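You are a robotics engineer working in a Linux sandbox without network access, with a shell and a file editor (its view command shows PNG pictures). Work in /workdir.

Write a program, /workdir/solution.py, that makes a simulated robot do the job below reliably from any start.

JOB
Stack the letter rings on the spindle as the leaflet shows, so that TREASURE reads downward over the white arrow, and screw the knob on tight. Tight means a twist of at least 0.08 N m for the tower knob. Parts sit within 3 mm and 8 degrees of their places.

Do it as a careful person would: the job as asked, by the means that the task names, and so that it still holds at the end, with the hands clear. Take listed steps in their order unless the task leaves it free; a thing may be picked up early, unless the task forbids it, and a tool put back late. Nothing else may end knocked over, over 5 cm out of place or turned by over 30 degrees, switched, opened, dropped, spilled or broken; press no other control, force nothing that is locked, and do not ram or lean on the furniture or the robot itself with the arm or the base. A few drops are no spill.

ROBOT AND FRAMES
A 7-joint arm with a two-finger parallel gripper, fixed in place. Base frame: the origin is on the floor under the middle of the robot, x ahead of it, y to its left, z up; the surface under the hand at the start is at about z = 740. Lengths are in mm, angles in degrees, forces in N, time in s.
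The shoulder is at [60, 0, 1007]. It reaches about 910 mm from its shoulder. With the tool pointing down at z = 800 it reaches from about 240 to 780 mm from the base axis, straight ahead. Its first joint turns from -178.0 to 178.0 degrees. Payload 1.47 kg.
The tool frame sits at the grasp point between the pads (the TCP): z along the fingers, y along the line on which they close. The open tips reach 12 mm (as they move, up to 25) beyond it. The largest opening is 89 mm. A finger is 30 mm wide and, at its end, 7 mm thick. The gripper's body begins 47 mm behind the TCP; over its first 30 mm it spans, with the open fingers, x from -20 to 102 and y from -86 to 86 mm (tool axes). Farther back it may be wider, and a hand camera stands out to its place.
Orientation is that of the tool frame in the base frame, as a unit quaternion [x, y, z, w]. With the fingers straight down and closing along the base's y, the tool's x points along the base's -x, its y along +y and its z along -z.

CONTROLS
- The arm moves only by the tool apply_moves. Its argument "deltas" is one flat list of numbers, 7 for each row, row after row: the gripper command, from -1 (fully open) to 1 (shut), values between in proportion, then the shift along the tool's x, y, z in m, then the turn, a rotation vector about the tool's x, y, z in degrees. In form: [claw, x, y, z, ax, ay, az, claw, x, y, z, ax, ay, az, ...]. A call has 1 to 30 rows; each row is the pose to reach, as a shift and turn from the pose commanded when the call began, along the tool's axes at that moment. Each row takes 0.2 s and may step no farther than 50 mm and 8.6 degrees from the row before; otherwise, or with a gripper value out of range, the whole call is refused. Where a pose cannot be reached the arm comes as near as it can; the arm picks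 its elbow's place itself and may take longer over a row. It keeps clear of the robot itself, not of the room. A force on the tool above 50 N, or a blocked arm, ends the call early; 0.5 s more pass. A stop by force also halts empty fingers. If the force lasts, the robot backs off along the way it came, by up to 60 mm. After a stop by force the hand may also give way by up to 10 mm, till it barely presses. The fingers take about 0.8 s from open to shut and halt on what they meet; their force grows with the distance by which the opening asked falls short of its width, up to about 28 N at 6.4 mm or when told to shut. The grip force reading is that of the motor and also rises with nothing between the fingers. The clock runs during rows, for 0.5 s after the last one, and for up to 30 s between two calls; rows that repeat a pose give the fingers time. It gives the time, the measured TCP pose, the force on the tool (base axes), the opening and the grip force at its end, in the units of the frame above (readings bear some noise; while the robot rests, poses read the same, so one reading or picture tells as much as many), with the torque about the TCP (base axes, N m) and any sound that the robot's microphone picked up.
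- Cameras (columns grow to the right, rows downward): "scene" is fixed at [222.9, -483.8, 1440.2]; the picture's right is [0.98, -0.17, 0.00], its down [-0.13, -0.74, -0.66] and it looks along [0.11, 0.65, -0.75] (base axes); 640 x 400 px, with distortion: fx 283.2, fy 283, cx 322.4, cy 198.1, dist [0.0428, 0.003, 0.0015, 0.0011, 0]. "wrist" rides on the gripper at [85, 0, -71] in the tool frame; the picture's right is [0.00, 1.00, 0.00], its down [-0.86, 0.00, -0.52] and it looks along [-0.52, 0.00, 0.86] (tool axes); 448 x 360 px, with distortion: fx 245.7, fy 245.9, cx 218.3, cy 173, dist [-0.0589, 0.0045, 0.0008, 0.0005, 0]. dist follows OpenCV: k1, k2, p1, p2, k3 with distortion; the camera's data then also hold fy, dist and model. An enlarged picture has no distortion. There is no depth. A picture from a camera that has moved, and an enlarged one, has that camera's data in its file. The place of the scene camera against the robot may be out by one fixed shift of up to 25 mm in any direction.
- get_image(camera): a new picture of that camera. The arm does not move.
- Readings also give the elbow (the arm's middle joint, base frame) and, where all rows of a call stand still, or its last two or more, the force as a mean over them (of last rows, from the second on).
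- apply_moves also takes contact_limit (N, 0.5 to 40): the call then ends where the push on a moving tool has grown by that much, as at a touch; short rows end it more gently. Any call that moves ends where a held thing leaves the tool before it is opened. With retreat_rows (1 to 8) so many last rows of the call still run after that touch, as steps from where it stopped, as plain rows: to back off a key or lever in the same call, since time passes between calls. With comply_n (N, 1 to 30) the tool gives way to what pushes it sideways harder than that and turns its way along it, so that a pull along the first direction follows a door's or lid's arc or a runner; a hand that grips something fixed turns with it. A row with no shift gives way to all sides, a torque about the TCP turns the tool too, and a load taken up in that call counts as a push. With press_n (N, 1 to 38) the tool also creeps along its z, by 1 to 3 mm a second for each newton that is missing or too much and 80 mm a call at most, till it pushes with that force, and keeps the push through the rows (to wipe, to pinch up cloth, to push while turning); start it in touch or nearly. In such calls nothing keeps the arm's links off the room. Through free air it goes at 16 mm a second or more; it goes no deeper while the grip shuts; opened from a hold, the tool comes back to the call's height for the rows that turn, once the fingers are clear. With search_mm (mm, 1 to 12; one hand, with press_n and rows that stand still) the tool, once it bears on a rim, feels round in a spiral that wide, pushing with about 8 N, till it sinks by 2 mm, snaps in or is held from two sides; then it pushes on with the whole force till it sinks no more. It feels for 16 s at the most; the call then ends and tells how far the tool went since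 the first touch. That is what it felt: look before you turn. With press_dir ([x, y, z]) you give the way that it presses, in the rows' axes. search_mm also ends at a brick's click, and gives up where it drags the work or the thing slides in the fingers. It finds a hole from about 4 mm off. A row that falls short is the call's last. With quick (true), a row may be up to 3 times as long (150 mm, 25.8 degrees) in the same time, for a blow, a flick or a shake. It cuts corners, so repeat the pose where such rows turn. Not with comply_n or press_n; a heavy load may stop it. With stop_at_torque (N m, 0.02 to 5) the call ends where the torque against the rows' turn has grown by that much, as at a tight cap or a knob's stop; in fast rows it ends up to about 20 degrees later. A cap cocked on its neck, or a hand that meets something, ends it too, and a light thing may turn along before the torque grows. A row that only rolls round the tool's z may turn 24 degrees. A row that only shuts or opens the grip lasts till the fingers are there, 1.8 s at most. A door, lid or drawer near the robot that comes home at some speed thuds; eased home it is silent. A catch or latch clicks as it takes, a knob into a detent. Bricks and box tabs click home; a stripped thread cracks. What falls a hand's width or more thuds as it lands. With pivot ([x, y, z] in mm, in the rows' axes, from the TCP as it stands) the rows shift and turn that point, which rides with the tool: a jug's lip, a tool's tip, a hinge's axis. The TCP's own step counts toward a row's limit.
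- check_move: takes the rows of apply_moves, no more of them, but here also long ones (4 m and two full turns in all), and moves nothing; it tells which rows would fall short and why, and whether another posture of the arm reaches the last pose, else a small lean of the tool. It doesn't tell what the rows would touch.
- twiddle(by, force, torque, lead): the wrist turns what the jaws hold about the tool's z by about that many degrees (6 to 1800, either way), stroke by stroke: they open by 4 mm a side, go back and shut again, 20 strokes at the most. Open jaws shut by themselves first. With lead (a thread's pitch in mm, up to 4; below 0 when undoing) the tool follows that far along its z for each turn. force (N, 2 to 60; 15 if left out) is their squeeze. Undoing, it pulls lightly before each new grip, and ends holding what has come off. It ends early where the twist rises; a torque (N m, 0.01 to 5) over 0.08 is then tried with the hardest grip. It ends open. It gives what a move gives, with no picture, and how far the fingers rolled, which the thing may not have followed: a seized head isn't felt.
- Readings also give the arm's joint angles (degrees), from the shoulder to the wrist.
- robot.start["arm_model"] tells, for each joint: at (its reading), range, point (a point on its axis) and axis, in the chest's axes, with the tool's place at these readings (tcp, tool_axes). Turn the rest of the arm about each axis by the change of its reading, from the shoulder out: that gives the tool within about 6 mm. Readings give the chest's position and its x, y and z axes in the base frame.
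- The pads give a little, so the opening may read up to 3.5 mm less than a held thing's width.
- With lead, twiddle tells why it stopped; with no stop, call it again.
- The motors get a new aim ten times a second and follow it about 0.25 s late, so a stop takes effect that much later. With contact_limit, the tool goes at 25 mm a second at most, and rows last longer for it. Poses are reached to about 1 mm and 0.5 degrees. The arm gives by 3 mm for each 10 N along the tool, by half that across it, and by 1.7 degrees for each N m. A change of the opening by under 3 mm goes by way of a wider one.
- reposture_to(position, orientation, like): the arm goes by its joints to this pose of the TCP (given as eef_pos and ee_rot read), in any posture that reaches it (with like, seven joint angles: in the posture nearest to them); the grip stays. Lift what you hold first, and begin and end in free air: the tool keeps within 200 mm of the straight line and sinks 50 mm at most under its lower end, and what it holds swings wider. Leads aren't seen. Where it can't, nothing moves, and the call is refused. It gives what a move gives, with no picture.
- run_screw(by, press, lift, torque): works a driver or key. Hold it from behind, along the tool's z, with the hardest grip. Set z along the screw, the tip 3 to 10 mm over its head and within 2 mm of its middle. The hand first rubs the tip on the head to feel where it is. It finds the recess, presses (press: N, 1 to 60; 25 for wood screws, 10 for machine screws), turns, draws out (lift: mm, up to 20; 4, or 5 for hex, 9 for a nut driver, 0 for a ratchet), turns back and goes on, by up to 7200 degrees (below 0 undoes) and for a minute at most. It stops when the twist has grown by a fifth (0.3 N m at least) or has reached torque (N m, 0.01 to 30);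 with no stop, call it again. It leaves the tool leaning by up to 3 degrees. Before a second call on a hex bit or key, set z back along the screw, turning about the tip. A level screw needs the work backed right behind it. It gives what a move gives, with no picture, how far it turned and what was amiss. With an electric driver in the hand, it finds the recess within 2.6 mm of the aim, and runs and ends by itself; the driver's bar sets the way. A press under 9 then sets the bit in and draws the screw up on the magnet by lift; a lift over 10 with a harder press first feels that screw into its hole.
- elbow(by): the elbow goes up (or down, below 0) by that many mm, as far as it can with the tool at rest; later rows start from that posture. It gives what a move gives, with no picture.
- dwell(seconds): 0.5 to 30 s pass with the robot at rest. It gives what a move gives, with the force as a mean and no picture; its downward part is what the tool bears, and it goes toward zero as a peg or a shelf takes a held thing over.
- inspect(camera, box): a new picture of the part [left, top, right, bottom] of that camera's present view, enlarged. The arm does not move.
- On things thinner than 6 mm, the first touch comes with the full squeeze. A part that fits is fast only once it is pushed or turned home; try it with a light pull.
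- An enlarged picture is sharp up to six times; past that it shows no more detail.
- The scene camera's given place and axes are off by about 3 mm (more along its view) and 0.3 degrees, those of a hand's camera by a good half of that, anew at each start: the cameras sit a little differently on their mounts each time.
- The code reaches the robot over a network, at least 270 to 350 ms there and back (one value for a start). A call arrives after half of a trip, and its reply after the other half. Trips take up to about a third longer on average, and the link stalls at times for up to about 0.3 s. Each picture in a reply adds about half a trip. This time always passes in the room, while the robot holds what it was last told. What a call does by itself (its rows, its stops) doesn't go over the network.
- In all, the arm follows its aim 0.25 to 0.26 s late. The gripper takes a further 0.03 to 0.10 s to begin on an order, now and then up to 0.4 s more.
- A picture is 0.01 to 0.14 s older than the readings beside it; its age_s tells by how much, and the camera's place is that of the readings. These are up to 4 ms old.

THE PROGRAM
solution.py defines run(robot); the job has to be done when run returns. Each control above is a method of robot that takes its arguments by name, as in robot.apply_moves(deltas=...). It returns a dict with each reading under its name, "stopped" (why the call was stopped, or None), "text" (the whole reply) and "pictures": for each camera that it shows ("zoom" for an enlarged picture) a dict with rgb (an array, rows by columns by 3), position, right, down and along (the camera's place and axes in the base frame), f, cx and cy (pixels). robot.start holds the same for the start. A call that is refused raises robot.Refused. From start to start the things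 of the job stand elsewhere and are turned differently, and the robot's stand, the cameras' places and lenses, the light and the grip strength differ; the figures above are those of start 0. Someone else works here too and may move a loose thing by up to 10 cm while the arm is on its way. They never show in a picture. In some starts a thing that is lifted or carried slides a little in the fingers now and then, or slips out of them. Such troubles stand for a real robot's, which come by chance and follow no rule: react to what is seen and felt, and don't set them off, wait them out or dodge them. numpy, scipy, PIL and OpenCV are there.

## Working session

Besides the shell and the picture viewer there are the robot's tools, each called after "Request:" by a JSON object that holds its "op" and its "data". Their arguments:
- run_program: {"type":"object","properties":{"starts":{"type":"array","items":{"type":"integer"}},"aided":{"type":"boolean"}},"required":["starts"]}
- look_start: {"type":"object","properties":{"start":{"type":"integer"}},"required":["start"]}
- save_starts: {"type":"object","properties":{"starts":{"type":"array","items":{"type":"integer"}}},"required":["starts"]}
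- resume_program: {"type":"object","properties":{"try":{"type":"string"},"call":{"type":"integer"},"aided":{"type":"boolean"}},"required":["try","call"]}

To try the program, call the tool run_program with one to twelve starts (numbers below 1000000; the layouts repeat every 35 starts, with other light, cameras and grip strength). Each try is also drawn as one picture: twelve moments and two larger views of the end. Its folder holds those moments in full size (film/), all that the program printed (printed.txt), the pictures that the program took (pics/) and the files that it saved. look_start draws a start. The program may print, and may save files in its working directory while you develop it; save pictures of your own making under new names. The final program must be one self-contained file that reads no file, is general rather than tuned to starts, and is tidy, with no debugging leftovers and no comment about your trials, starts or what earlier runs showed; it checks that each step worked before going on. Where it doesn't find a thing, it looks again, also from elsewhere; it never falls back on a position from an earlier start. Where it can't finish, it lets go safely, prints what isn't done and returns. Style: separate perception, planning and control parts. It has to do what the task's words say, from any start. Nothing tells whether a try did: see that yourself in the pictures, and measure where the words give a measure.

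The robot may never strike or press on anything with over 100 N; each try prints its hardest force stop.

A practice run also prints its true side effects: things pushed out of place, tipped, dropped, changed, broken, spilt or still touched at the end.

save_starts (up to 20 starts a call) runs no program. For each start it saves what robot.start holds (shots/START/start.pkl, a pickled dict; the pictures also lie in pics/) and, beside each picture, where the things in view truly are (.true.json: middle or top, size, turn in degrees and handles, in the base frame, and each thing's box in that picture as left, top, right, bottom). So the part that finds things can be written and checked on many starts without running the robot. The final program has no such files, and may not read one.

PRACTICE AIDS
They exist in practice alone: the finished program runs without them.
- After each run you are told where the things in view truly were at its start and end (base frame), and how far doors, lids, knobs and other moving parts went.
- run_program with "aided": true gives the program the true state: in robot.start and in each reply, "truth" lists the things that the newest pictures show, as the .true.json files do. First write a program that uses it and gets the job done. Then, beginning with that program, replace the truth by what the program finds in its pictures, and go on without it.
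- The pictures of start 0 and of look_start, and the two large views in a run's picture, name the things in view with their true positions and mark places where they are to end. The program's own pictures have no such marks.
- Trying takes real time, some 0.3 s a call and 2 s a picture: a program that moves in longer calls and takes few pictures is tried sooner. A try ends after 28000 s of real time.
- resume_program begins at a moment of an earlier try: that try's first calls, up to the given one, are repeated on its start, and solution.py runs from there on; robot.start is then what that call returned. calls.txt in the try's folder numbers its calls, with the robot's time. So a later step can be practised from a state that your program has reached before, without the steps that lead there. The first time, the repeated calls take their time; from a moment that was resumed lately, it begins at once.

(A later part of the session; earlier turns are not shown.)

View /workdir/pics/s20.png

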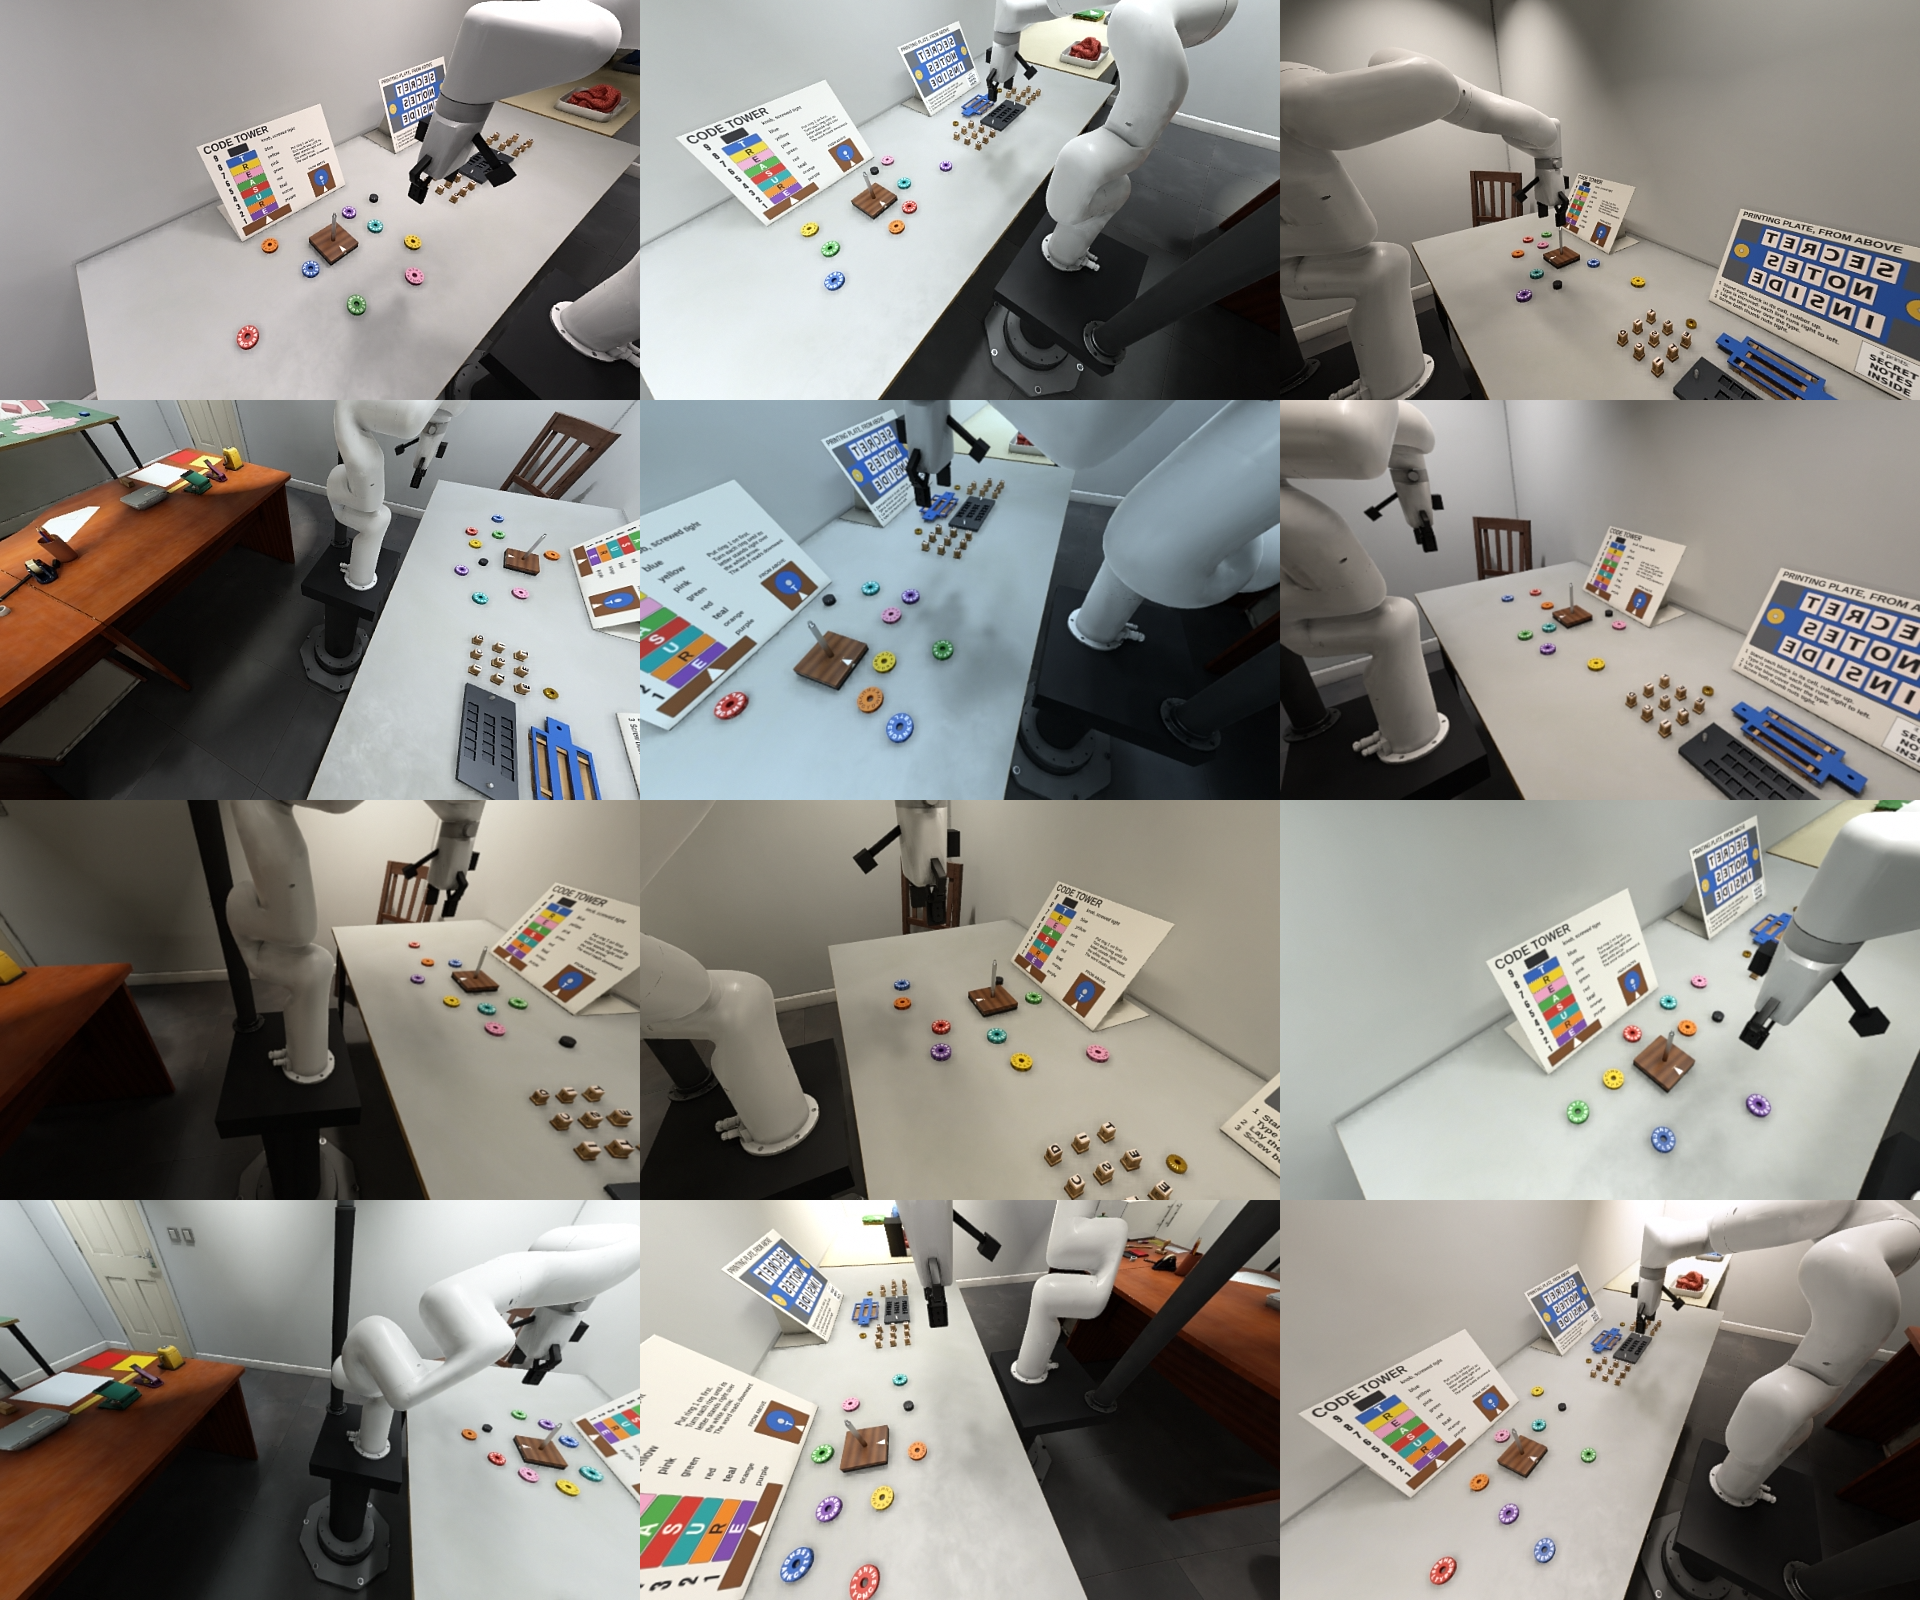

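Request:
{"op": "look_start", "data": {"start": 15}}

```text
t: 0.0
eef_pos: [54.4, 403.4, 1037.1]
ee_rot: [0.0, 1.0, 0.0, 0.0]
contact_force: [-0.3, -0.3, 0.5]
moment: [0.0, 0.03, -0.03]
opening: 88.9
finger_force: 0.0
joint angles: [90.9, -14.6, 0.0, 120.6, 0.0, 74.0, -89.2]
elbow: [58.3, -24.3, 1302.6]
chest position: [-0.0, -0.1, 1007.0]
chest axes: [[1.0, 0.0004, 0.0], [-0.0004, 1.0, 0.0], [0.0, 0.0, 1.0]]
pictures: runs/003_start15/pics/000_scene.png, runs/003_start15/pics/000_wrist.png
```

```bash
cd /workdir; python3 - <<'E'
import json,pickle,numpy as np
for i in range(35):
    d=pickle.load(open(f'shots/{i}/start.pkl','rb'))
    T={}
    for c in ('scene','wrist'):
        for t in json.load(open(f'shots/{i}/pics/000_{c}.true.json'))['things']:
            T[tuple(t['centre'])]=t
    k=[t for t in T.values() if 'knob' in t['name']]
    r=[t for t in T.values() if 'ring' in t['name']]
    P=np.array([t['centre'][:2] for t in r+k])-[60,0]
    R=np.hypot(*P.T)
    s=d['pictures']['scene'];w=d['pictures']['wrist']
    print(i,np.sort(R[:8])[::-1][:4].round(),'knob',R[8].round(),d['joint angles'],s['f'],s['rgb'].shape,w['f'],w['rgb'].shape,w['model'],s['model'],(w['position']-d['eef_pos']).round(1),w['along'],[t for t in T.values() if t['name']=='leaflet'])
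E
```

```text
0 [730. 644. 629. 570.] knob 555.0 [25.9, 1.9, 9.9, 110.8, -0.4, 67.4, -144.1] 283.2 (400, 640, 3) 245.7 (360, 448, 3) radial radial [-84.9  -0.2  70.8] [ 5.190e-01 -3.000e-04 -8.548e-01] []
1 [762. 671. 647. 619.] knob 382.0 [-35.5, 1.3, -3.0, 104.7, 0.1, 74.0, 141.5] 297.0 (400, 640, 3) 245.7 (360, 448, 3) radial radial [-85.6   0.1  70.8] [ 0.5178  0.0012 -0.8555] []
2 [721. 686. 680. 649.] knob 685.0 [94.0, -33.5, -74.9, 111.4, -32.8, 80.2, -151.8] 313.5 (400, 640, 3) 245.7 (360, 448, 3) radial radial [-85.   -0.3  70.8] [ 0.5171 -0.0019 -0.8559] []
3 [701. 638. 615. 596.] knob 666.0 [65.2, -25.1, -30.0, 123.5, -12.5, 78.8, -139.9] 295.1 (400, 640, 3) 245.7 (360, 448, 3) radial radial [-85.3   0.2  70.9] [ 0.5175 -0.0012 -0.8557] []
4 [729. 707. 624. 580.] knob 459.0 [46.9, 2.8, 1.3, 94.5, -0.1, 82.8, -131.9] 313.1 (400, 640, 3) 245.7 (360, 448, 3) radial radial [-84.9   0.4  70.7] [ 0.5175  0.0014 -0.8557] []
5 [672. 664. 639. 575.] knob 673.0 [90.6, -44.6, -63.5, 122.6, -39.3, 83.1, -138.7] 249.4 (400, 640, 3) 245.7 (360, 448, 3) radial radial [-85.3   0.3  71. ] [ 0.5173 -0.0012 -0.8558] []
6 [811. 663. 632. 585.] knob 667.0 [-48.6, -0.9, -2.3, 112.9, 0.0, 68.0, 129.1] 288.8 (400, 640, 3) 245.7 (360, 448, 3) radial radial [-85.2  -0.3  70.6] [ 5.176e-01  6.000e-04 -8.556e-01] []
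7 [778. 714. 713. 685.] knob 490.0 [-97.9, -43.7, 58.6, 110.1, 36.3, 95.1, 135.7] 301.9 (400, 640, 3) 245.7 (360, 448, 3) radial radial [-84.9   0.4  70.8] [ 0.5183 -0.0011 -0.8552] []
8 [686. 654. 648. 590.] knob 477.0 [-52.3, -17.4, -0.8, 130.2, -0.2, 67.2, 127.0] 262.6 (400, 640, 3) 245.7 (360, 448, 3) radial radial [-85.2   0.3  71. ] [ 0.518  -0.     -0.8554] []
9 [830. 766. 739. 698.] knob 518.0 [65.1, -36.3, -34.2, 122.8, -19.4, 88.5, -143.1] 281.1 (400, 640, 3) 245.7 (360, 448, 3) radial radial [-85.4   0.1  71.2] [ 0.5179 -0.     -0.8554] []
10 [674. 607. 570. 541.] knob 720.0 [-93.8, -45.2, 58.7, 110.8, 37.5, 95.4, 139.6] 290.8 (400, 640, 3) 245.7 (360, 448, 3) radial radial [-85.    0.2  70.8] [ 5.17e-01 -6.00e-04 -8.56e-01] []
11 [704. 659. 651. 561.] knob 720.0 [-92.0, -49.8, 45.2, 121.3, 33.1, 97.2, 125.7] 305.8 (400, 640, 3) 245.7 (360, 448, 3) radial radial [-85.1   0.3  70.6] [ 5.170e-01 -7.000e-04 -8.559e-01] []
12 [709. 643. 628. 620.] knob 700.0 [90.5, -36.5, -72.0, 117.5, -35.3, 78.0, -149.1] 315.5 (400, 640, 3) 245.7 (360, 448, 3) radial radial [-85.1   0.   70.9] [ 0.5176 -0.0009 -0.8557] [{'name': 'leaflet', 'centre': [872.0, -151.0, 873.0], 'size': [420.0, 193.0, 265.0], 'yaw': -87.0, 'tilt': 0, 'foot_top_z': [740.0, 1005.0], 'box': [-4, 241, 243, 359]}]
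13 [722. 667. 617. 610.] knob 791.0 [69.8, 2.4, 0.1, 110.5, 0.0, 67.1, -110.1] 280.2 (400, 640, 3) 245.7 (360, 448, 3) radial radial [-84.8   0.5  70.9] [ 5.173e-01 -4.000e-04 -8.558e-01] []
14 [677. 655. 608. 603.] knob 552.0 [-87.4, -60.6, 42.1, 121.7, 37.6, 107.0, 129.2] 304.3 (400, 640, 3) 245.7 (360, 448, 3) radial radial [-85.4   0.   70.6] [ 0.519  -0.001  -0.8548] []
15 [838. 732. 664. 620.] knob 639.0 [90.9, -14.6, 0.0, 120.6, 0.0, 74.0, -89.2] 224.1 (400, 640, 3) 245.7 (360, 448, 3) radial radial [-85.6  -0.4  70.8] [ 5.175e-01 -1.000e-04 -8.557e-01] []
16 [699. 695. 657. 645.] knob 677.0 [-49.6, -3.1, -0.8, 101.8, 0.0, 81.2, 129.7] 292.0 (400, 640, 3) 245.7 (360, 448, 3) radial radial [-85.    0.3  71. ] [ 5.173e-01 -6.000e-04 -8.558e-01] []
17 [691. 644. 634. 560.] knob 603.0 [-76.5, -9.6, -1.8, 108.2, -0.3, 81.5, 101.7] 247.4 (400, 640, 3) 245.7 (360, 448, 3) radial radial [-85.1  -0.3  70.9] [ 5.169e-01 -6.000e-04 -8.560e-01] []
18 [755. 740. 708. 702.] knob 535.0 [50.0, -14.1, 0.7, 127.5, 0.2, 66.6, -129.5] 271.5 (400, 640, 3) 245.7 (360, 448, 3) radial radial [-85.5   0.1  70.5] [ 5.161e-01 -1.000e-04 -8.565e-01] []
19 [810. 760. 645. 617.] knob 552.0 [70.6, -39.9, -38.1, 135.5, -23.8, 78.8, -135.6] 322.9 (400, 640, 3) 245.7 (360, 448, 3) radial radial [-85.2   0.4  70.4] [ 5.165e-01 -1.000e-04 -8.563e-01] []
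20 [790. 772. 649. 625.] knob 598.0 [54.2, -14.2, -19.4, 114.4, -4.8, 79.1, -143.7] 272.7 (400, 640, 3) 245.7 (360, 448, 3) radial radial [-84.5   0.1  70.8] [ 5.164e-01 -6.000e-04 -8.563e-01] []
21 [767. 709. 678. 641.] knob 709.0 [-27.3, 1.4, -5.7, 110.0, 0.1, 68.7, 146.9] 265.0 (400, 640, 3) 245.7 (360, 448, 3) radial radial [-85.2   0.1  71.1] [ 0.5169 -0.0018 -0.856 ] []
22 [758. 690. 647. 647.] knob 429.0 [53.3, -19.8, -43.4, 125.8, -14.4, 69.5, -163.2] 268.6 (400, 640, 3) 245.7 (360, 448, 3) radial radial [-85.2   0.2  70.9] [ 0.5166 -0.0023 -0.8562] []
23 [785. 784. 685. 601.] knob 503.0 [78.8, -25.6, -0.1, 136.9, -0.1, 68.7, -101.3] 239.0 (400, 640, 3) 245.7 (360, 448, 3) radial radial [-84.8   0.2  70.6] [ 0.518   0.0011 -0.8554] []
24 [788. 596. 537. 507.] knob 684.0 [85.3, 62.7, -120.1, 116.6, 51.5, 101.1, 137.3] 267.9 (400, 640, 3) 245.7 (360, 448, 3) radial radial [-85.1  -0.5  70.9] [ 0.5167  0.0017 -0.8561] []
25 [763. 692. 646. 644.] knob 690.0 [65.2, -28.4, 0.4, 127.0, 0.2, 81.4, -114.4] 317.9 (400, 640, 3) 245.7 (360, 448, 3) radial radial [-85.3   0.1  71. ] [ 5.177e-01 -7.000e-04 -8.556e-01] []
26 [802. 740. 676. 676.] knob 661.0 [54.1, -14.4, -20.7, 117.9, -5.2, 75.7, -144.7] 283.2 (400, 640, 3) 245.7 (360, 448, 3) radial radial [-85.2  -0.3  71. ] [ 5.169e-01 -2.000e-04 -8.560e-01] []
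27 [681. 670. 505. 489.] knob 676.0 [67.0, -42.2, -37.1, 123.4, -23.9, 92.2, -143.3] 323.5 (400, 640, 3) 245.7 (360, 448, 3) radial radial [-85.4  -0.3  70.6] [ 5.165e-01 -4.000e-04 -8.564e-01] []
28 [677. 668. 653. 653.] knob 537.0 [94.3, -40.8, -60.6, 118.2, -34.9, 85.7, -136.1] 316.1 (400, 640, 3) 245.7 (360, 448, 3) radial radial [-85.4   0.3  70.8] [ 5.170e-01  6.000e-04 -8.559e-01] []
29 [680. 676. 653. 623.] knob 447.0 [77.4, -52.6, -43.5, 120.7, -33.8, 100.6, -139.7] 249.7 (400, 640, 3) 245.7 (360, 448, 3) radial radial [-85.1   0.1  70.9] [ 0.5161  0.001  -0.8565] []
30 [760. 693. 687. 673.] knob 432.0 [67.7, -35.8, -33.9, 124.9, -19.0, 86.3, -139.5] 208.8 (400, 640, 3) 245.7 (360, 448, 3) radial radial [-85.3   0.   71. ] [ 5.165e-01  8.000e-04 -8.563e-01] []
31 [749. 734. 720. 718.] knob 596.0 [-32.5, 1.2, -3.0, 107.7, 0.1, 71.1, 144.4] 251.2 (400, 640, 3) 245.7 (360, 448, 3) radial radial [-84.8   0.4  70.5] [ 5.191e-01 -2.000e-04 -8.547e-01] []
32 [771. 709. 659. 585.] knob 683.0 [30.2, 0.9, 2.9, 106.8, 0.0, 72.3, -146.9] 325.2 (400, 640, 3) 245.7 (360, 448, 3) radial radial [-84.9  -0.1  70.9] [ 5.179e-01  1.000e-04 -8.555e-01] []
33 [703. 659. 617. 608.] knob 672.0 [-81.8, -51.0, 46.9, 117.5, 35.2, 100.4, 139.4] 312.1 (400, 640, 3) 245.7 (360, 448, 3) radial radial [-85.1   0.2  70.6] [ 5.185e-01 -3.000e-04 -8.551e-01] []
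34 [761. 755. 658. 622.] knob 504.0 [30.2, 1.1, 4.5, 107.5, -0.1, 71.4, -145.3] 258.1 (400, 640, 3) 245.7 (360, 448, 3) radial radial [-84.5   0.4  71.1] [ 5.17e-01  5.00e-04 -8.56e-01] []
```

```bash
cd /workdir; ls -R runs; python3 -c "
from PIL import Image
W=Image.new('RGB',(1088,400))
W.paste(Image.open('runs/003_start15/pics/000_scene.png'),(0,0))
W.paste(Image.open('runs/003_start15/pics/000_wrist.png'),(640,0))
W.resize((2176,800),Image.LANCZOS).save('pics/t.png')"
python3 - <<'E'
import pickle
for i in (1,7,15,24):
    d=pickle.load(open(f'/workdir/shots/{i}/start.pkl','rb'))
    print(d['arm_model'],d['chest position'],d['chest axes'])
E
```

```text
runs:
003_start15

runs/003_start15:
pics

runs/003_start15/pics:
000_scene.json
000_scene.png
000_wrist.json
000_wrist.png
{'at': [-35.51, 1.27, -3.0, 104.71, 0.1, 73.99, 141.46], 'range': [[-175.0, 175.0], [-116.0, 118.0], [-175.0, 175.0], [-3.0, 181.0], [-175.0, 175.0], [-95.0, 178.0], [-175.0, 175.0]], 'point': [[60.0, 0.0, 0.0], [60.0, 0.0, 0.0], [65.3, -3.8, 292.9], [106.4, -36.5, 291.8], [380.7, -254.8, 272.0], [380.7, -254.8, 272.0], [440.2, -302.1, 175.0]], 'axis': [[0.0, 0.0, 1.0], [0.5808, 0.814, 0.0], [0.0181, -0.0129, 0.9998], [0.6226, 0.7825, -0.0012], [0.7521, -0.5988, -0.2753], [0.623, 0.7822, 0.0005], [0.0008, 0.0, -1.0]], 'slides': [False, False, False, False, False, False, False], 'tcp': [440.3, -302.1, 25.2], 'tool_axes': [[-1.0, -0.0002, -0.0008], [-0.0002, 1.0, 0.0], [0.0008, 0.0, -1.0]]} [0.0, 0.0, 1007.0] [[1.0, -0.0002, 0.0], [0.0002, 1.0, 0.0], [0.0, 0.0, 1.0]]
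{'at': [-97.89, -43.68, 58.63, 110.1, 36.3, 95.12, 135.71], 'range': [[-175.0, 175.0], [-116.0, 118.0], [-175.0, 175.0], [-3.0, 181.0], [-175.0, 175.0], [-95.0, 178.0], [-175.0, 175.0]], 'point': [[60.0, 0.0, 0.0], [60.0, 0.0, 0.0], [87.8, 200.5, 211.9], [129.5, 174.7, 230.8], [401.8, -26.7, 323.5], [401.8, -26.7, 323.5], [456.2, -79.7, 226.5]], 'axis': [[0.0, 0.0, 1.0], [0.9905, -0.1372, 0.0], [0.0948, 0.6842, 0.7232], [0.6003, 0.5402, -0.5897], [0.7132, -0.6953, 0.0891], [0.6981, 0.716, -0.0002], [-0.0002, 0.0, -1.0]], 'slides': [False, False, False, False, False, False, False], 'tcp': [456.1, -79.7, 76.7], 'tool_axes': [[-1.0, -0.0003, 0.0002], [-0.0003, 1.0, 0.0], [-0.0002, 0.0, -1.0]]} [0.1, 0.0, 1007.1] [[1.0, -0.0002, 0.0], [0.0002, 1.0, 0.0], [0.0, 0.0, 1.0]]
{'at': [90.86, -14.62, -0.03, 120.64, -0.01, 73.99, -89.19], 'range': [[-175.0, 175.0], [-116.0, 118.0], [-175.0, 175.0], [-3.0, 181.0], [-175.0, 175.0], [-95.0, 178.0], [-175.0, 175.0]], 'point': [[60.0, 0.0, 0.0], [60.0, 0.0, 0.0], [61.1, -74.0, 283.5], [60.4, -23.2, 296.8], [55.3, 327.4, 276.8], [55.3, 327.4, 276.8], [54.2, 403.4, 179.8]], 'axis': [[0.0, 0.0, 1.0], [-0.9999, -0.015, 0.0], [0.0038, -0.2524, 0.9676], [-0.9999, -0.0145, 0.0001], [-0.0139, 0.9611, -0.2759], [-0.9999, -0.0145, -0.0001], [0.0001, 0.0, -1.0]], 'slides': [False, False, False, False, False, False, False], 'tcp': [54.2, 403.4, 30.0], 'tool_axes': [[-1.0, -0.0004, -0.0001], [-0.0004, 1.0, 0.0], [0.0001, 0.0, -1.0]]} [-0.0, -0.1, 1007.0] [[1.0, 0.0004, 0.0], [-0.0004, 1.0, 0.0], [0.0, 0.0, 1.0]]
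{'at': [85.32, 62.68, -120.11, 116.62, 51.54, 101.12, 137.28], 'range': [[-175.0, 175.0], [-116.0, 118.0], [-175.0, 175.0], [-3.0, 181.0], [-175.0, 175.0], [-95.0, 178.0], [-175.0, 175.0]], 'point': [[60.0, 0.0, 0.0], [60.0, 0.0, 0.0], [81.2, 259.4, 134.5], [125.5, 243.7, 157.9], [406.9, 66.8, 271.2], [406.9, 66.8, 271.2], [462.8, 15.3, 174.2]], 'axis': [[0.0, 0.0, 1.0], [-0.9967, 0.0816, 0.0], [0.0725, 0.8855, 0.459], [0.5324, 0.3548, -0.7685], [0.7215, -0.6651, 0.1928], [0.6778, 0.7352, -0.0003], [-0.0002, -0.0001, -1.0]], 'slides': [False, False, False, False, False, False, False], 'tcp': [462.8, 15.3, 24.4], 'tool_axes': [[-1.0, -0.0008, 0.0002], [-0.0008, 1.0, -0.0001], [-0.0002, -0.0001, -1.0]]} [-0.1, 0.0, 1007.0] [[1.0, -0.0002, 0.0], [0.0002, 1.0, 0.0], [0.0, 0.0, 1.0]]
```

View /workdir/pics/t.png

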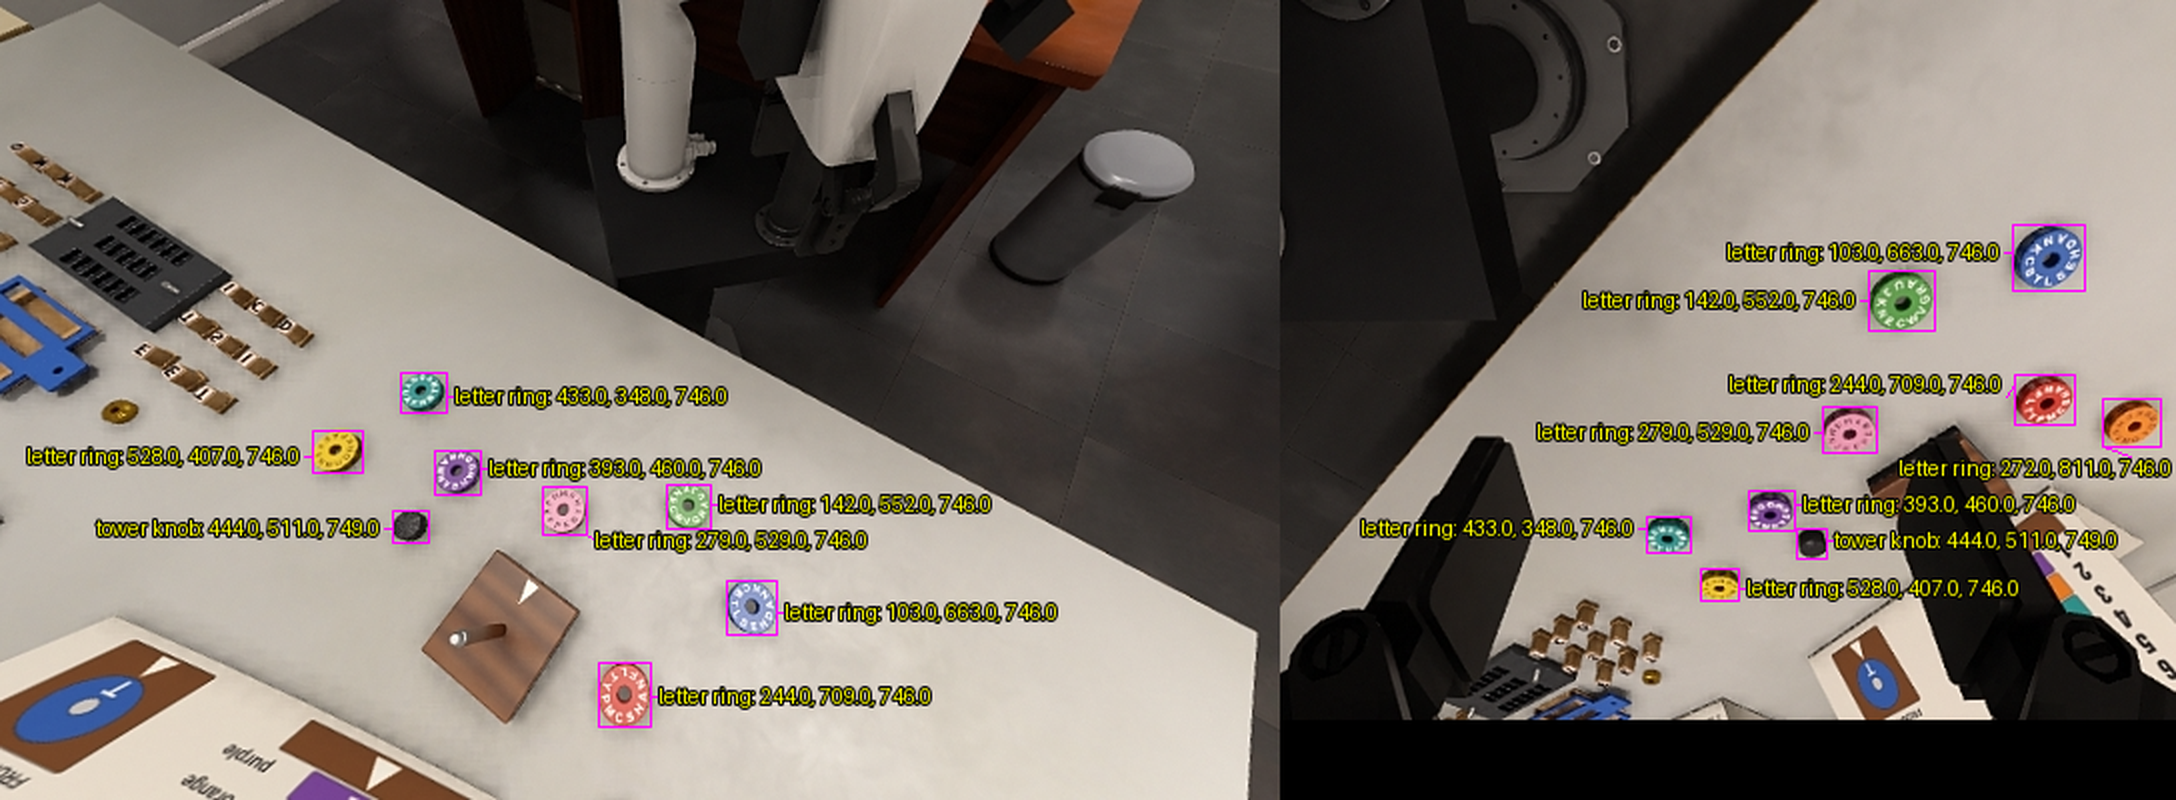

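```bash
mkdir -p /workdir/dev; cd /workdir; cat > dev/xlib.py <<'E'
import numpy as np, cv2, time, pickle, json
from scipy.spatial.transform import Rotation as Rot

def tool_frame(yaw, tilt=0.0, toward=0.0):
    """tool x at azimuth yaw, fingers down; then fingers swung by tilt toward azimuth `toward`"""
    a=np.radians(yaw)
    x=np.array([np.cos(a),np.sin(a),0]); z=np.array([0,0,-1.0])
    R=np.column_stack([x,np.cross(z,x),z])
    b=np.radians(toward)
    ax=np.cross(z,[np.cos(b),np.sin(b),0])
    return Rot.from_rotvec(ax*np.radians(tilt)).as_matrix()@R

class X:
    def __init__(s,robot):
        s.r=robot; s.last=robot.start; s.sync(); s.g=-1.0; s.n=0
    def sync(s):
        s.p=np.array(s.last['eef_pos'],float); s.R=Rot.from_quat(s.last['ee_rot']).as_matrix()
    def go(s,p=None,R=None,g=None,step=45,astep=8,hold=1,verbose=True,**kw):
        p=s.p if p is None else np.array(p,float); R=s.R if R is None else R
        if g is not None: s.g=g
        while True:
            d=s.R.T@(p-s.p); w=Rot.from_matrix(s.R.T@R).as_rotvec(degrees=True)
            n=int(max(1,np.ceil(np.linalg.norm(d)/step),np.ceil(np.linalg.norm(w)/astep)))
            m=min(n,30-hold)
            rows=[[s.g,*(d*(i+1)/n/1000),*(w*(i+1)/n)] for i in range(m)]
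            rows+=[rows[-1]]*hold
            s.last=s.r.apply_moves(deltas=[float(v) for r in rows for v in r],**kw)
            s.p=s.p+s.R@d*m/n; s.R=s.R@Rot.from_rotvec(w*m/n,degrees=True).as_matrix()
            if s.last['stopped']:
                print('STOP',s.last['stopped']); s.sync(); break
            if m==n: break
        if verbose: s.say('cmd',s.p.round(1))
        return s.last
    def say(s,*a):
        l=s.last
        Rm=Rot.from_quat(l['ee_rot']).as_matrix()
        print(*a,'t',l['t'],'pos',l['eef_pos'],'rerr',Rot.from_matrix(Rm@s.R.T).as_rotvec(degrees=True).round(2),'F',l['contact_force'],'M',l['moment'],'op',l['opening'],l['finger_force'],'q',l['joint angles'])
    def rep(s,p,R,like=None):
        kw={} if like is None else {'like':[float(v) for v in like]}
        s.last=s.r.reposture_to(position=[float(v) for v in p],orientation=[float(v) for v in Rot.from_matrix(R).as_quat()],**kw)
        s.p=np.array(p,float); s.R=R; s.say('rep',s.p.round(1))
    def save(s,name,pic):
        pic={k:pic[k] for k in pic}
        cv2.imwrite(name+'.png',np.asarray(pic['rgb'])[:,:,::-1])
        pic['state']={k:s.last[k] for k in ('eef_pos','ee_rot','opening','joint angles')}
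        pickle.dump(pic,open(name+'.pkl','wb'))
    def shot(s,name,cam='wrist'):
        r=s.r.get_image(camera=cam); p=r['pictures'][cam]; s.save(name,p); return p
    def zoom(s,name,cam,box):
        r=s.r.inspect(camera=cam,box=[int(round(b)) for b in box]); p=r['pictures']['zoom']; s.save(name,p); return p

def project(pic,P):
    P=np.asarray(P,float)-pic['position']
    z=P@pic['along']; x=P@pic['right']/z; y=P@pic['down']/z
    if pic.get('dist') is not None:
        k1,k2,p1,p2,k3=pic['dist']; r2=x*x+y*y; k=1+r2*(k1+r2*(k2+r2*k3))
        x,y=x*k+2*p1*x*y+p2*(r2+2*x*x),y*k+p1*(r2+2*y*y)+2*p2*x*y
    return np.stack([pic['f']*x+pic['cx'],pic.get('fy',pic['f'])*y+pic['cy']],-1)
def look(target,yaw,dist,elev=90):
    """tool pose that has the wrist camera at dist from target, looking down at elev; tool x toward yaw"""
    R=tool_frame(yaw,31.2-(90-elev),yaw)
    al=R@np.array([-0.518,0,0.8554])
    cam=np.array(target,float)-al*dist
    return cam-R@np.array([85,0,-71.]),R
E
cat dev/xlib.py > solution.py; cat >> solution.py <<'E'
def run(robot):
    x=X(robot)
    t=time.time()
    r=x.go([450,200,1000]); print(time.time()-t, r.keys(), r['pictures'].keys()); print(r['text'])
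    t=time.time()
    p=x.zoom('leaf','scene',[415,50,590,215]); print(time.time()-t,{k:(v.shape if k=='rgb' else v) for k,v in p.items()})
    x.rep([450,200,1000],tool_frame(24),[27,0,0,100,0,80,0])
    p=x.shot('w0')
    s=x.shot('s0','scene')
    T=[t for t in robot.start['truth']] if isinstance(robot.start['truth'],list) else robot.start['truth']
    print(T)
    rings=[(626,64),(591,364),(364,112),(436,221),(710,332),(445,4),(466,98),(477,471),(603,-115),(595,200)]
    for i,c in enumerate(rings):
        yaw=np.degrees(np.arctan2(c[1],c[0]-60))
        P,R=look([*c,753],yaw,260 if i<9 else 300)
        x.go(P,R)
        pic=x.shot(f'r{i}')
        u=project(pic,[*c,753]); h=36 if i<9 else 70
        t=time.time()
        z=x.zoom(f'z{i}','wrist',[u[0]-h,u[1]-h,u[0]+h,u[1]+h]); print(time.time()-t,z['rgb'].shape,z['f'],z['cx'],z['cy'],z['along'],pic['along'])
E
```

```text
(no output)
```

Request:
{"op": "run_program", "data": {"starts": [0], "aided": true}}

```text
start 0: the program ran to its end; ended at 45 s after 35 calls; force stops 0; side effects: none; picture: runs/004_start0/film.png
truly, at the start (base frame, mm): letter ring middle [626.0, 64.0, 746.0], turned 75.0 degrees; letter ring middle [591.0, 364.0, 746.0], turned -49.0 degrees; letter ring middle [364.0, 112.0, 746.0], turned 136.0 degrees; letter ring middle [436.0, 221.0, 746.0], turned -20.0 degrees; letter ring middle [710.0, 332.0, 746.0], turned 87.0 degrees; letter ring middle [445.0, 4.0, 746.0], turned 26.0 degrees; letter ring middle [466.0, 98.0, 746.0], turned -133.0 degrees; letter ring middle [477.0, 471.0, 746.0], turned -86.0 degrees; tower knob middle [603.0, -115.0, 749.0], turned 5.0 degrees; code tower base middle [595.0, 200.0, 811.0], turned -90.0 degrees
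truly, at the end (base frame, mm): letter ring middle [626.0, 64.0, 746.0], turned 75.0 degrees; letter ring middle [591.0, 364.0, 746.0], turned -49.0 degrees; letter ring middle [364.0, 112.0, 746.0], turned 136.0 degrees; letter ring middle [436.0, 221.0, 746.0], turned -20.0 degrees; letter ring middle [710.0, 332.0, 746.0], turned 87.0 degrees; letter ring middle [445.0, 4.0, 746.0], turned 26.0 degrees; letter ring middle [466.0, 98.0, 746.0], turned -133.0 degrees; letter ring middle [477.0, 471.0, 746.0], turned -86.0 degrees; tower knob middle [603.0, -115.0, 749.0], turned 5.0 degrees; code tower base middle [595.0, 200.0, 811.0], turned -90.0 degrees; leaflet middle [878.0, 186.0, 873.0], turned -89.0 degrees
 [0.1, 0.4, 0.2] M [0.06, 0.02, 0.01] op 88.9 0.1 q [29.5, 14.7, 4.8, 122.0, -4.5, 12.4, 3.6]
0.8775453567504883 (358, 448, 3) 1221.3 225.3 174.3 [ 9.e-04 -1.e-04 -1.e+00] [ 8.e-04 -1.e-04 -1.e+00]
cmd [330.3  99.6 908.2] t 16.8 pos [329.4, 99.6, 907.7] rerr [-0.04 -0.04  0.09] F [-0.7, 0.2, -0.7] M [0.01, -0.02, 0.01] op 88.9 0.0 q [38.8, -68.2, -33.0, 181.1, -49.1, 38.6, 29.0]
0.9271833896636963 (358, 448, 3) 1221.3 225.3 174.3 [ 0.0034 -0.0012 -1.    ] [ 0.0034 -0.0011 -1.    ]
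cmd [405.  202.8 908.2] t 19.5 pos [404.3, 202.9, 907.2] rerr [-0.26 -0.14 -0.06] F [0.1, 0.6, -0.3] M [0.01, -0.01, 0.01] op 88.9 0.1 q [56.6, -26.0, -34.5, 161.3, -47.7, 13.3, 34.6]
0.751030683517456 (358, 448, 3) 1221.3 230.3 179.3 [ 0.0056 -0.0028 -1.    ] [ 0.0055 -0.0029 -1.    ]
cmd [678.  315.7 908.2] t 24.0 pos [677.6, 316.0, 908.8] rerr [-0.16 -0.08 -0.22] F [0.7, 0.2, -0.5] M [0.02, 0.03, 0.0] op 88.9 0.1 q [60.5, 35.7, -38.3, 97.9, 42.7, 26.1, -27.7]
1.0399017333984375 (358, 448, 3) 1221.3 225.3 174.3 [ 0.0047 -0.0021 -1.    ] [ 0.0049 -0.0021 -1.    ]
cmd [409.1   3.6 908.2] t 28.1 pos [410.2, 4.0, 908.0] rerr [ 0.04 -0.12  0.13] F [-0.2, 0.0, -0.2] M [0.01, 0.03, -0.01] op 88.9 0.0 q [152.4, 43.0, -140.3, 168.9, 58.8, 24.1, -40.0]
0.7577192783355713 (358, 448, 3) 1221.3 220.5 164.2 [ 0.0047  0.0013 -1.    ] [ 0.0047  0.0014 -1.    ]
cmd [431.1  89.6 908.2] t 31.4 pos [431.1, 90.0, 907.1] rerr [ 0.08  0.03 -0.2 ] F [0.2, 0.6, 0.8] M [-0.01, -0.03, 0.02] op 88.9 0.0 q [154.8, 36.6, -131.4, 162.2, 64.5, 23.0, -45.0]
0.6736910343170166 (358, 448, 3) 1221.3 225.3 169.3 [ 0.0036  0.0015 -1.    ] [ 0.0034  0.0015 -1.    ]
cmd [453.2 444.1 908.2] t 35.0 pos [452.6, 445.5, 908.2] rerr [-0.05  0.03 -0.09] F [-0.1, -0.3, 0.9] M [0.0, 0.0, 0.01] op 88.9 0.0 q [108.2, 25.3, -60.0, 121.1, 54.6, 21.4, -39.0]
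0.7587296962738037 (358, 448, 3) 1221.3 225.3 174.3 [ 1.e-03  4.e-04 -1.e+00] [ 1.1e-03  7.0e-04 -1.0e+00]
cmd [ 567.8 -107.6  908.2] t 40.4 pos [566.5, -107.4, 908.0] rerr [-0.06  0.06  0.26] F [-0.6, 0.1, 0.5] M [-0.03, -0.02, 0.02] op 88.9 0.1 q [78.3, 6.8, -87.1, 140.4, 27.8, 9.2, -21.4]
0.623837947845459 (358, 448, 3) 1221.3 225.3 179.3 [ 6.e-04 -1.e-04 -1.e+00] [ 6.e-04 -2.e-04 -1.e+00]
cmd [561.3 187.4 948.2] t 44.0 pos [560.5, 187.8, 946.7] rerr [-0.27 -0.2  -0.14] F [-0.6, 0.0, 0.4] M [-0.01, -0.02, -0.04] op 88.9 0.0 q [117.1, 15.1, -95.3, 134.0, 38.4, 19.4, -27.9]
0.7443137168884277 (358, 448, 3) 623.4 224.9 176.8 [ 0.0057 -0.0024 -1.    ] [ 0.0058 -0.0025 -1.    ]
```

```bash
cd /workdir/runs/004_start0; ls . pics film; head -c 5000 printed.txt; cat calls.txt | head -20; python3 -c "
from PIL import Image
W=Image.new('RGB',(448*4,360*3))
for i in range(10): W.paste(Image.open(f'z{i}.png'),((i%4)*448,(i//4)*360))
W.paste(Image.open('r9.png'),(448*2,720)); W.paste(Image.open('w0.png'),(448*3,720))
W.save('/workdir/pics/t.png')"
```

```text
.:
calls.txt
film
film.png
leaf.pkl
leaf.png
pics
printed.txt
r0.pkl
r0.png
r1.pkl
r1.png
r2.pkl
r2.png
r3.pkl
r3.png
r4.pkl
r4.png
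r5.pkl
r5.png
r6.pkl
r6.png
r7.pkl
r7.png
r8.pkl
r8.png
r9.pkl
r9.png
s0.pkl
s0.png
solution.py
w0.pkl
w0.png
z0.pkl
z0.png
z1.pkl
z1.png
z2.pkl
z2.png
z3.pkl
z3.png
z4.pkl
z4.png
z5.pkl
z5.png
z6.pkl
z6.png
z7.pkl
z7.png
z8.pkl
z8.png
z9.pkl
z9.png

film:
00_0s.png
01_6s.png
02_6s.png
03_7s.png
04_13s.png
05_20s.png
06_20s.png
07_25s.png
08_32s.png
09_41s.png
10_41s.png
11_45s.png

pics:
000_scene.json
000_scene.png
000_wrist.json
000_wrist.png
002_zoom.json
002_zoom.png
005_wrist.json
005_wrist.png
006_scene.json
006_scene.png
008_wrist.json
008_wrist.png
009_zoom.json
009_zoom.png
012_wrist.json
012_wrist.png
013_zoom.json
013_zoom.png
015_wrist.json
015_wrist.png
016_zoom.json
016_zoom.png
019_wrist.json
019_wrist.png
020_zoom.json
020_zoom.png
022_wrist.json
022_wrist.png
023_zoom.json
023_zoom.png
026_wrist.json
026_wrist.png
027_zoom.json
027_zoom.png
030_wrist.json
030_wrist.png
031_zoom.json
031_zoom.png
033_wrist.json
033_wrist.png
034_zoom.json
034_zoom.png
037_wrist.json
037_wrist.png
038_zoom.json
038_zoom.png
040_wrist.json
040_wrist.png
041_zoom.json
041_zoom.png
cmd [ 450.  200. 1000.] t 1.4 pos [450.4, 200.3, 1000.4] rerr [0. 0. 0.] F [0.6, 0.6, -1.1] M [-0.06, -0.02, 0.04] op 88.9 0.0 q [21.5, -7.1, 5.4, 119.2, 0.7, 67.8, -153.4]
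0.675257682800293 dict_keys(['stopped', 'text', 't', 'eef_pos', 'ee_rot', 'contact_force', 'moment', 'opening', 'finger_force', 'joint angles', 'elbow', "joints allow a turn about the tool's z of", 'chest position', 'chest axes', 'truth', 'pictures']) dict_keys([])
t: 1.4
eef_pos: [450.4, 200.3, 1000.4]
ee_rot: [0.0, 1.0, 0.0, 0.0]
contact_force: [0.6, 0.6, -1.1]
moment: [-0.06, -0.02, 0.04]
opening: 88.9
finger_force: 0.0
joint angles: [21.5, -7.1, 5.4, 119.2, 0.7, 67.8, -153.4]
elbow: [73.2, 8.4, 1303.8]
joints allow a turn about the tool's z of: [330.0, -20.0]
chest position: [0.0, -0.1, 1007.1]
chest axes: [[1.0, 0.0, 0.0], [0.0, 1.0, 0.0], [0.0, 0.0, 1.0]]
1.1582465171813965 {'position': array([ 222.9, -483.8, 1440.2]), 'right': array([ 0.9846, -0.1747,  0.    ]), 'down': array([-0.1317, -0.7425, -0.6567]), 'along': array([ 0.1147,  0.6466, -0.7541]), 'f': 690.1, 'cx': -104.4, 'cy': 355.9, 'age_s': 0.102, 'rgb': (397, 640, 3)}
rep [ 450.  200. 1000.] t 6.0 pos [450.2, 200.0, 1000.3] rerr [0.09 0.14 0.13] F [0.3, 0.1, 0.4] M [-0.01, 0.0, -0.01] op 88.9 0.0 q [19.7, -7.1, 7.0, 119.1, 1.0, 68.0, 2.2]
[{'name': 'letter ring', 'centre': [626.0, 64.0, 746.0], 'size': [48.0, 48.0, 13.0], 'yaw': 75.0, 'tilt': 0, 'foot_top_z': [740.0, 753.0]}, {'name': 'letter ring', 'centre': [591.0, 364.0, 746.0], 'size': [48.0, 48.0, 13.0], 'yaw': -49.0, 'tilt': 0, 'foot_top_z': [740.0, 753.0]}, {'name': 'letter ring', 'centre': [364.0, 112.0, 746.0], 'size': [48.0, 48.0, 13.0], 'yaw': 136.0, 'tilt': 0, 'foot_top_z': [740.0, 753.0]}, {'name': 'letter ring', 'centre': [436.0, 221.0, 746.0], 'size': [48.0, 48.0, 13.0], 'yaw': -20.0, 'tilt': 0, 'foot_top_z': [740.0, 753.0]}, {'name': 'letter ring', 'centre': [710.0, 332.0, 746.0], 'size': [48.0, 48.0, 13.0], 'yaw': 87.0, 'tilt': 0, 'foot_top_z':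 [740.0, 753.0]}, {'name': 'letter ring', 'centre': [445.0, 4.0, 746.0], 'size': [48.0, 48.0, 13.0], 'yaw': 26.0, 'tilt': 0, 'foot_top_z': [740.0, 753.0]}, {'name': 'letter ring', 'centre': [466.0, 98.0, 746.0], 'size': [48.0, 48.0, 13.0], 'yaw': -133.0, 'tilt': 0, 'foot_top_z': [740.0, 753.0]}, {'name': 'letter ring', 'centre': [477.0, 471.0, 746.0], 'size': [48.0, 48.0, 13.0], 'yaw': -86.0, 'tilt': 0, 'foot_top_z': [740.0, 753.0]}, {'name': 'tower knob', 'centre': [603.0, -115.0, 749.0], 'size': [30.0, 30.0, 18.0], 'yaw': 5.0, 'tilt': 0, 'foot_top_z': [740.0, 758.0]}, {'name': 'code tower base', 'centre': [595.0, 200.0, 811.0], 'size': [106.0, 106.0, 142.0], 'yaw': -90.0, 'tilt': 0, 'foot_top_z': [740.0, 882.0]}]
cmd [590.3  60.  908.2] t 9.1 pos [591.1, 61.3, 908.3] rerr [ 0.12  0.18 -0.1 ] F [-0.7, 0.3, 0.4] M [0.01, 0.01, -0.01] op 88.9 0.0 q [15.1, 2.6, -8.3, 138.2, 1.7, 8.2, -1.0]
0.8017957210540771 (358, 448, 3) 1221.3 220.5 169.3 [ 3.0e-04  2.4e-03 -1.0e+00] [-2.0e-04  2.2e-03 -1.0e+00]
cmd [561.4 343.7 908.2] t 12.6 pos [561.7, 345.1, 909.3] rerr [-0.07  0.11 -0.15] F [0.1, 0.4, 0.2] M [0.06, 0.02, 0.01] op 88.9 0.1 q [29.5, 14.7, 4.8, 122.0, -4.5, 12.4, 3.6]
0.8775453567504883 (358, 448, 3) 1221.3 225.3 174.3 [ 9.e-04 -1.e-04 -1.e+00] [ 8.e-04 -1.e-04 -1.e+00]
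cmd [330.3  99.6 908.2] t 16.8 pos [329.4, 99.6, 907.7] rerr [-0.04 -0.04  0.09] F [-0.7, 0.2, -0.7] M [0.01, -0.02, 0.01] op 88.9 0.0 q [38.8, -68.2, -33.0, 181.1, -49.1, 38.6, 29.0]
0.9271833896636963 (358, 448, 3) 1221.3 225.3 174.3 [ 0.0034 -0.0012 -1.    ] [ 0.0034 -0.0011 -1.    ]
cmd [405.  202.8 908.2] t 19.5 pos [404.3, 202.9, 907.2] rerr [-0.26 -0.14 -0.06] F [0.1, 0.6, -0.3] M [0.01, -0.01, 0.01] op 88.9 0.1 q [56.6, -26.0, -34.5, 161.3, -47.7, 13.3, 34.6]
0.751030683517456 (358, 448, 3) 1221.3 230.3 179.3 [ 0.0056 -0.0028 -1.    ] [ 0.0055 -0.0029 -1.    ]
cmd [678.  315.7 908.2] t 24.0 pos [677.6, 316.0, 908.8] rerr [-0.16 -0.08 -0.22] F [0.7, 0.2, -0.5] M [0.02, 0.03, 0.0] op 88.9 0.1 q [60.5, 35.7, -38.3, 97.9, 42.7, 26.1, -27.7]
1.0399017333984375 (358, 448, 3) 1221.3 225.3 174.3 [ 0.0047 -0.0021 -1.    ] [ 0.0049 -0.0021 -1.    ]
cmd [409.1   3.6 908.2] t 28.1 pos [410.2, 4.0, 908.0] rerr [ 0.04 -0.12  0.13] F [-0.2, 0.0, -0.2] M [0.01, 0.03, -0.01] op 88.9 0.0 q [152.4, 43.0, -140.3, 168.9, 58.8, 24.1, -40.0]
0.7577192783355713 (358, 448, 3) 1221.3 220.5 164.2 [ 0.0047  0.0013 -1.    ] [ 0.0047  0.0014 -1.    ]
cmd [431.1  89.6 908.2] t 31.4 pos [431.1, 90.0, 907.1] rerr [ 0.08  0.03 -0.2 ] F [0.2, 0.6, 0.8] M [-0.01, -0.03, 0.02] op 88.9 0.0 q [154.8, 36.6, -131.4, 162.2, 64.5, 23.0, -45.0]
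0.6736910343170166 (358, 448, 3) 1221.3 225.3 169.3 [ 0.0036  0.0015 -1.    ] [ 0.0034  0.0015 -1.    ]
cmd [453.2 444.1 908.2] t 35.0 pos [452.6, 445.5, 908.2] rerr [-0.05  0.03 -0.09] F [-0.1, -0.3, 0.9] M [0.0, 0.0, 0.01] op 88.9 0.0 q [108.2, 25.3, -60.0, 121.1, 54.6, 21.4, -39.0]
0.7587296962738037 (358, 448, 3) 1221.3 225.3 174.3 [ 1.e-03  4.e-04 -1.e+00] [ 1.1e-03  7.0e-04 -1.0e+00]
cmd [ 1 1.4 s apply_moves
2 1.7 s inspect
3 6.0 s reposture_to
4 6.3 s get_image
5 6.8 s get_image
6 9.1 s apply_moves
7 9.4 s get_image
8 9.9 s inspect
9 12.6 s apply_moves
10 12.9 s get_image
11 13.4 s inspect
12 16.8 s apply_moves
13 17.1 s get_image
14 17.6 s inspect
15 19.5 s apply_moves
16 19.8 s get_image
17 20.3 s inspect
18 24.0 s apply_moves
19 24.4 s get_image
20 24.9 s inspect
```

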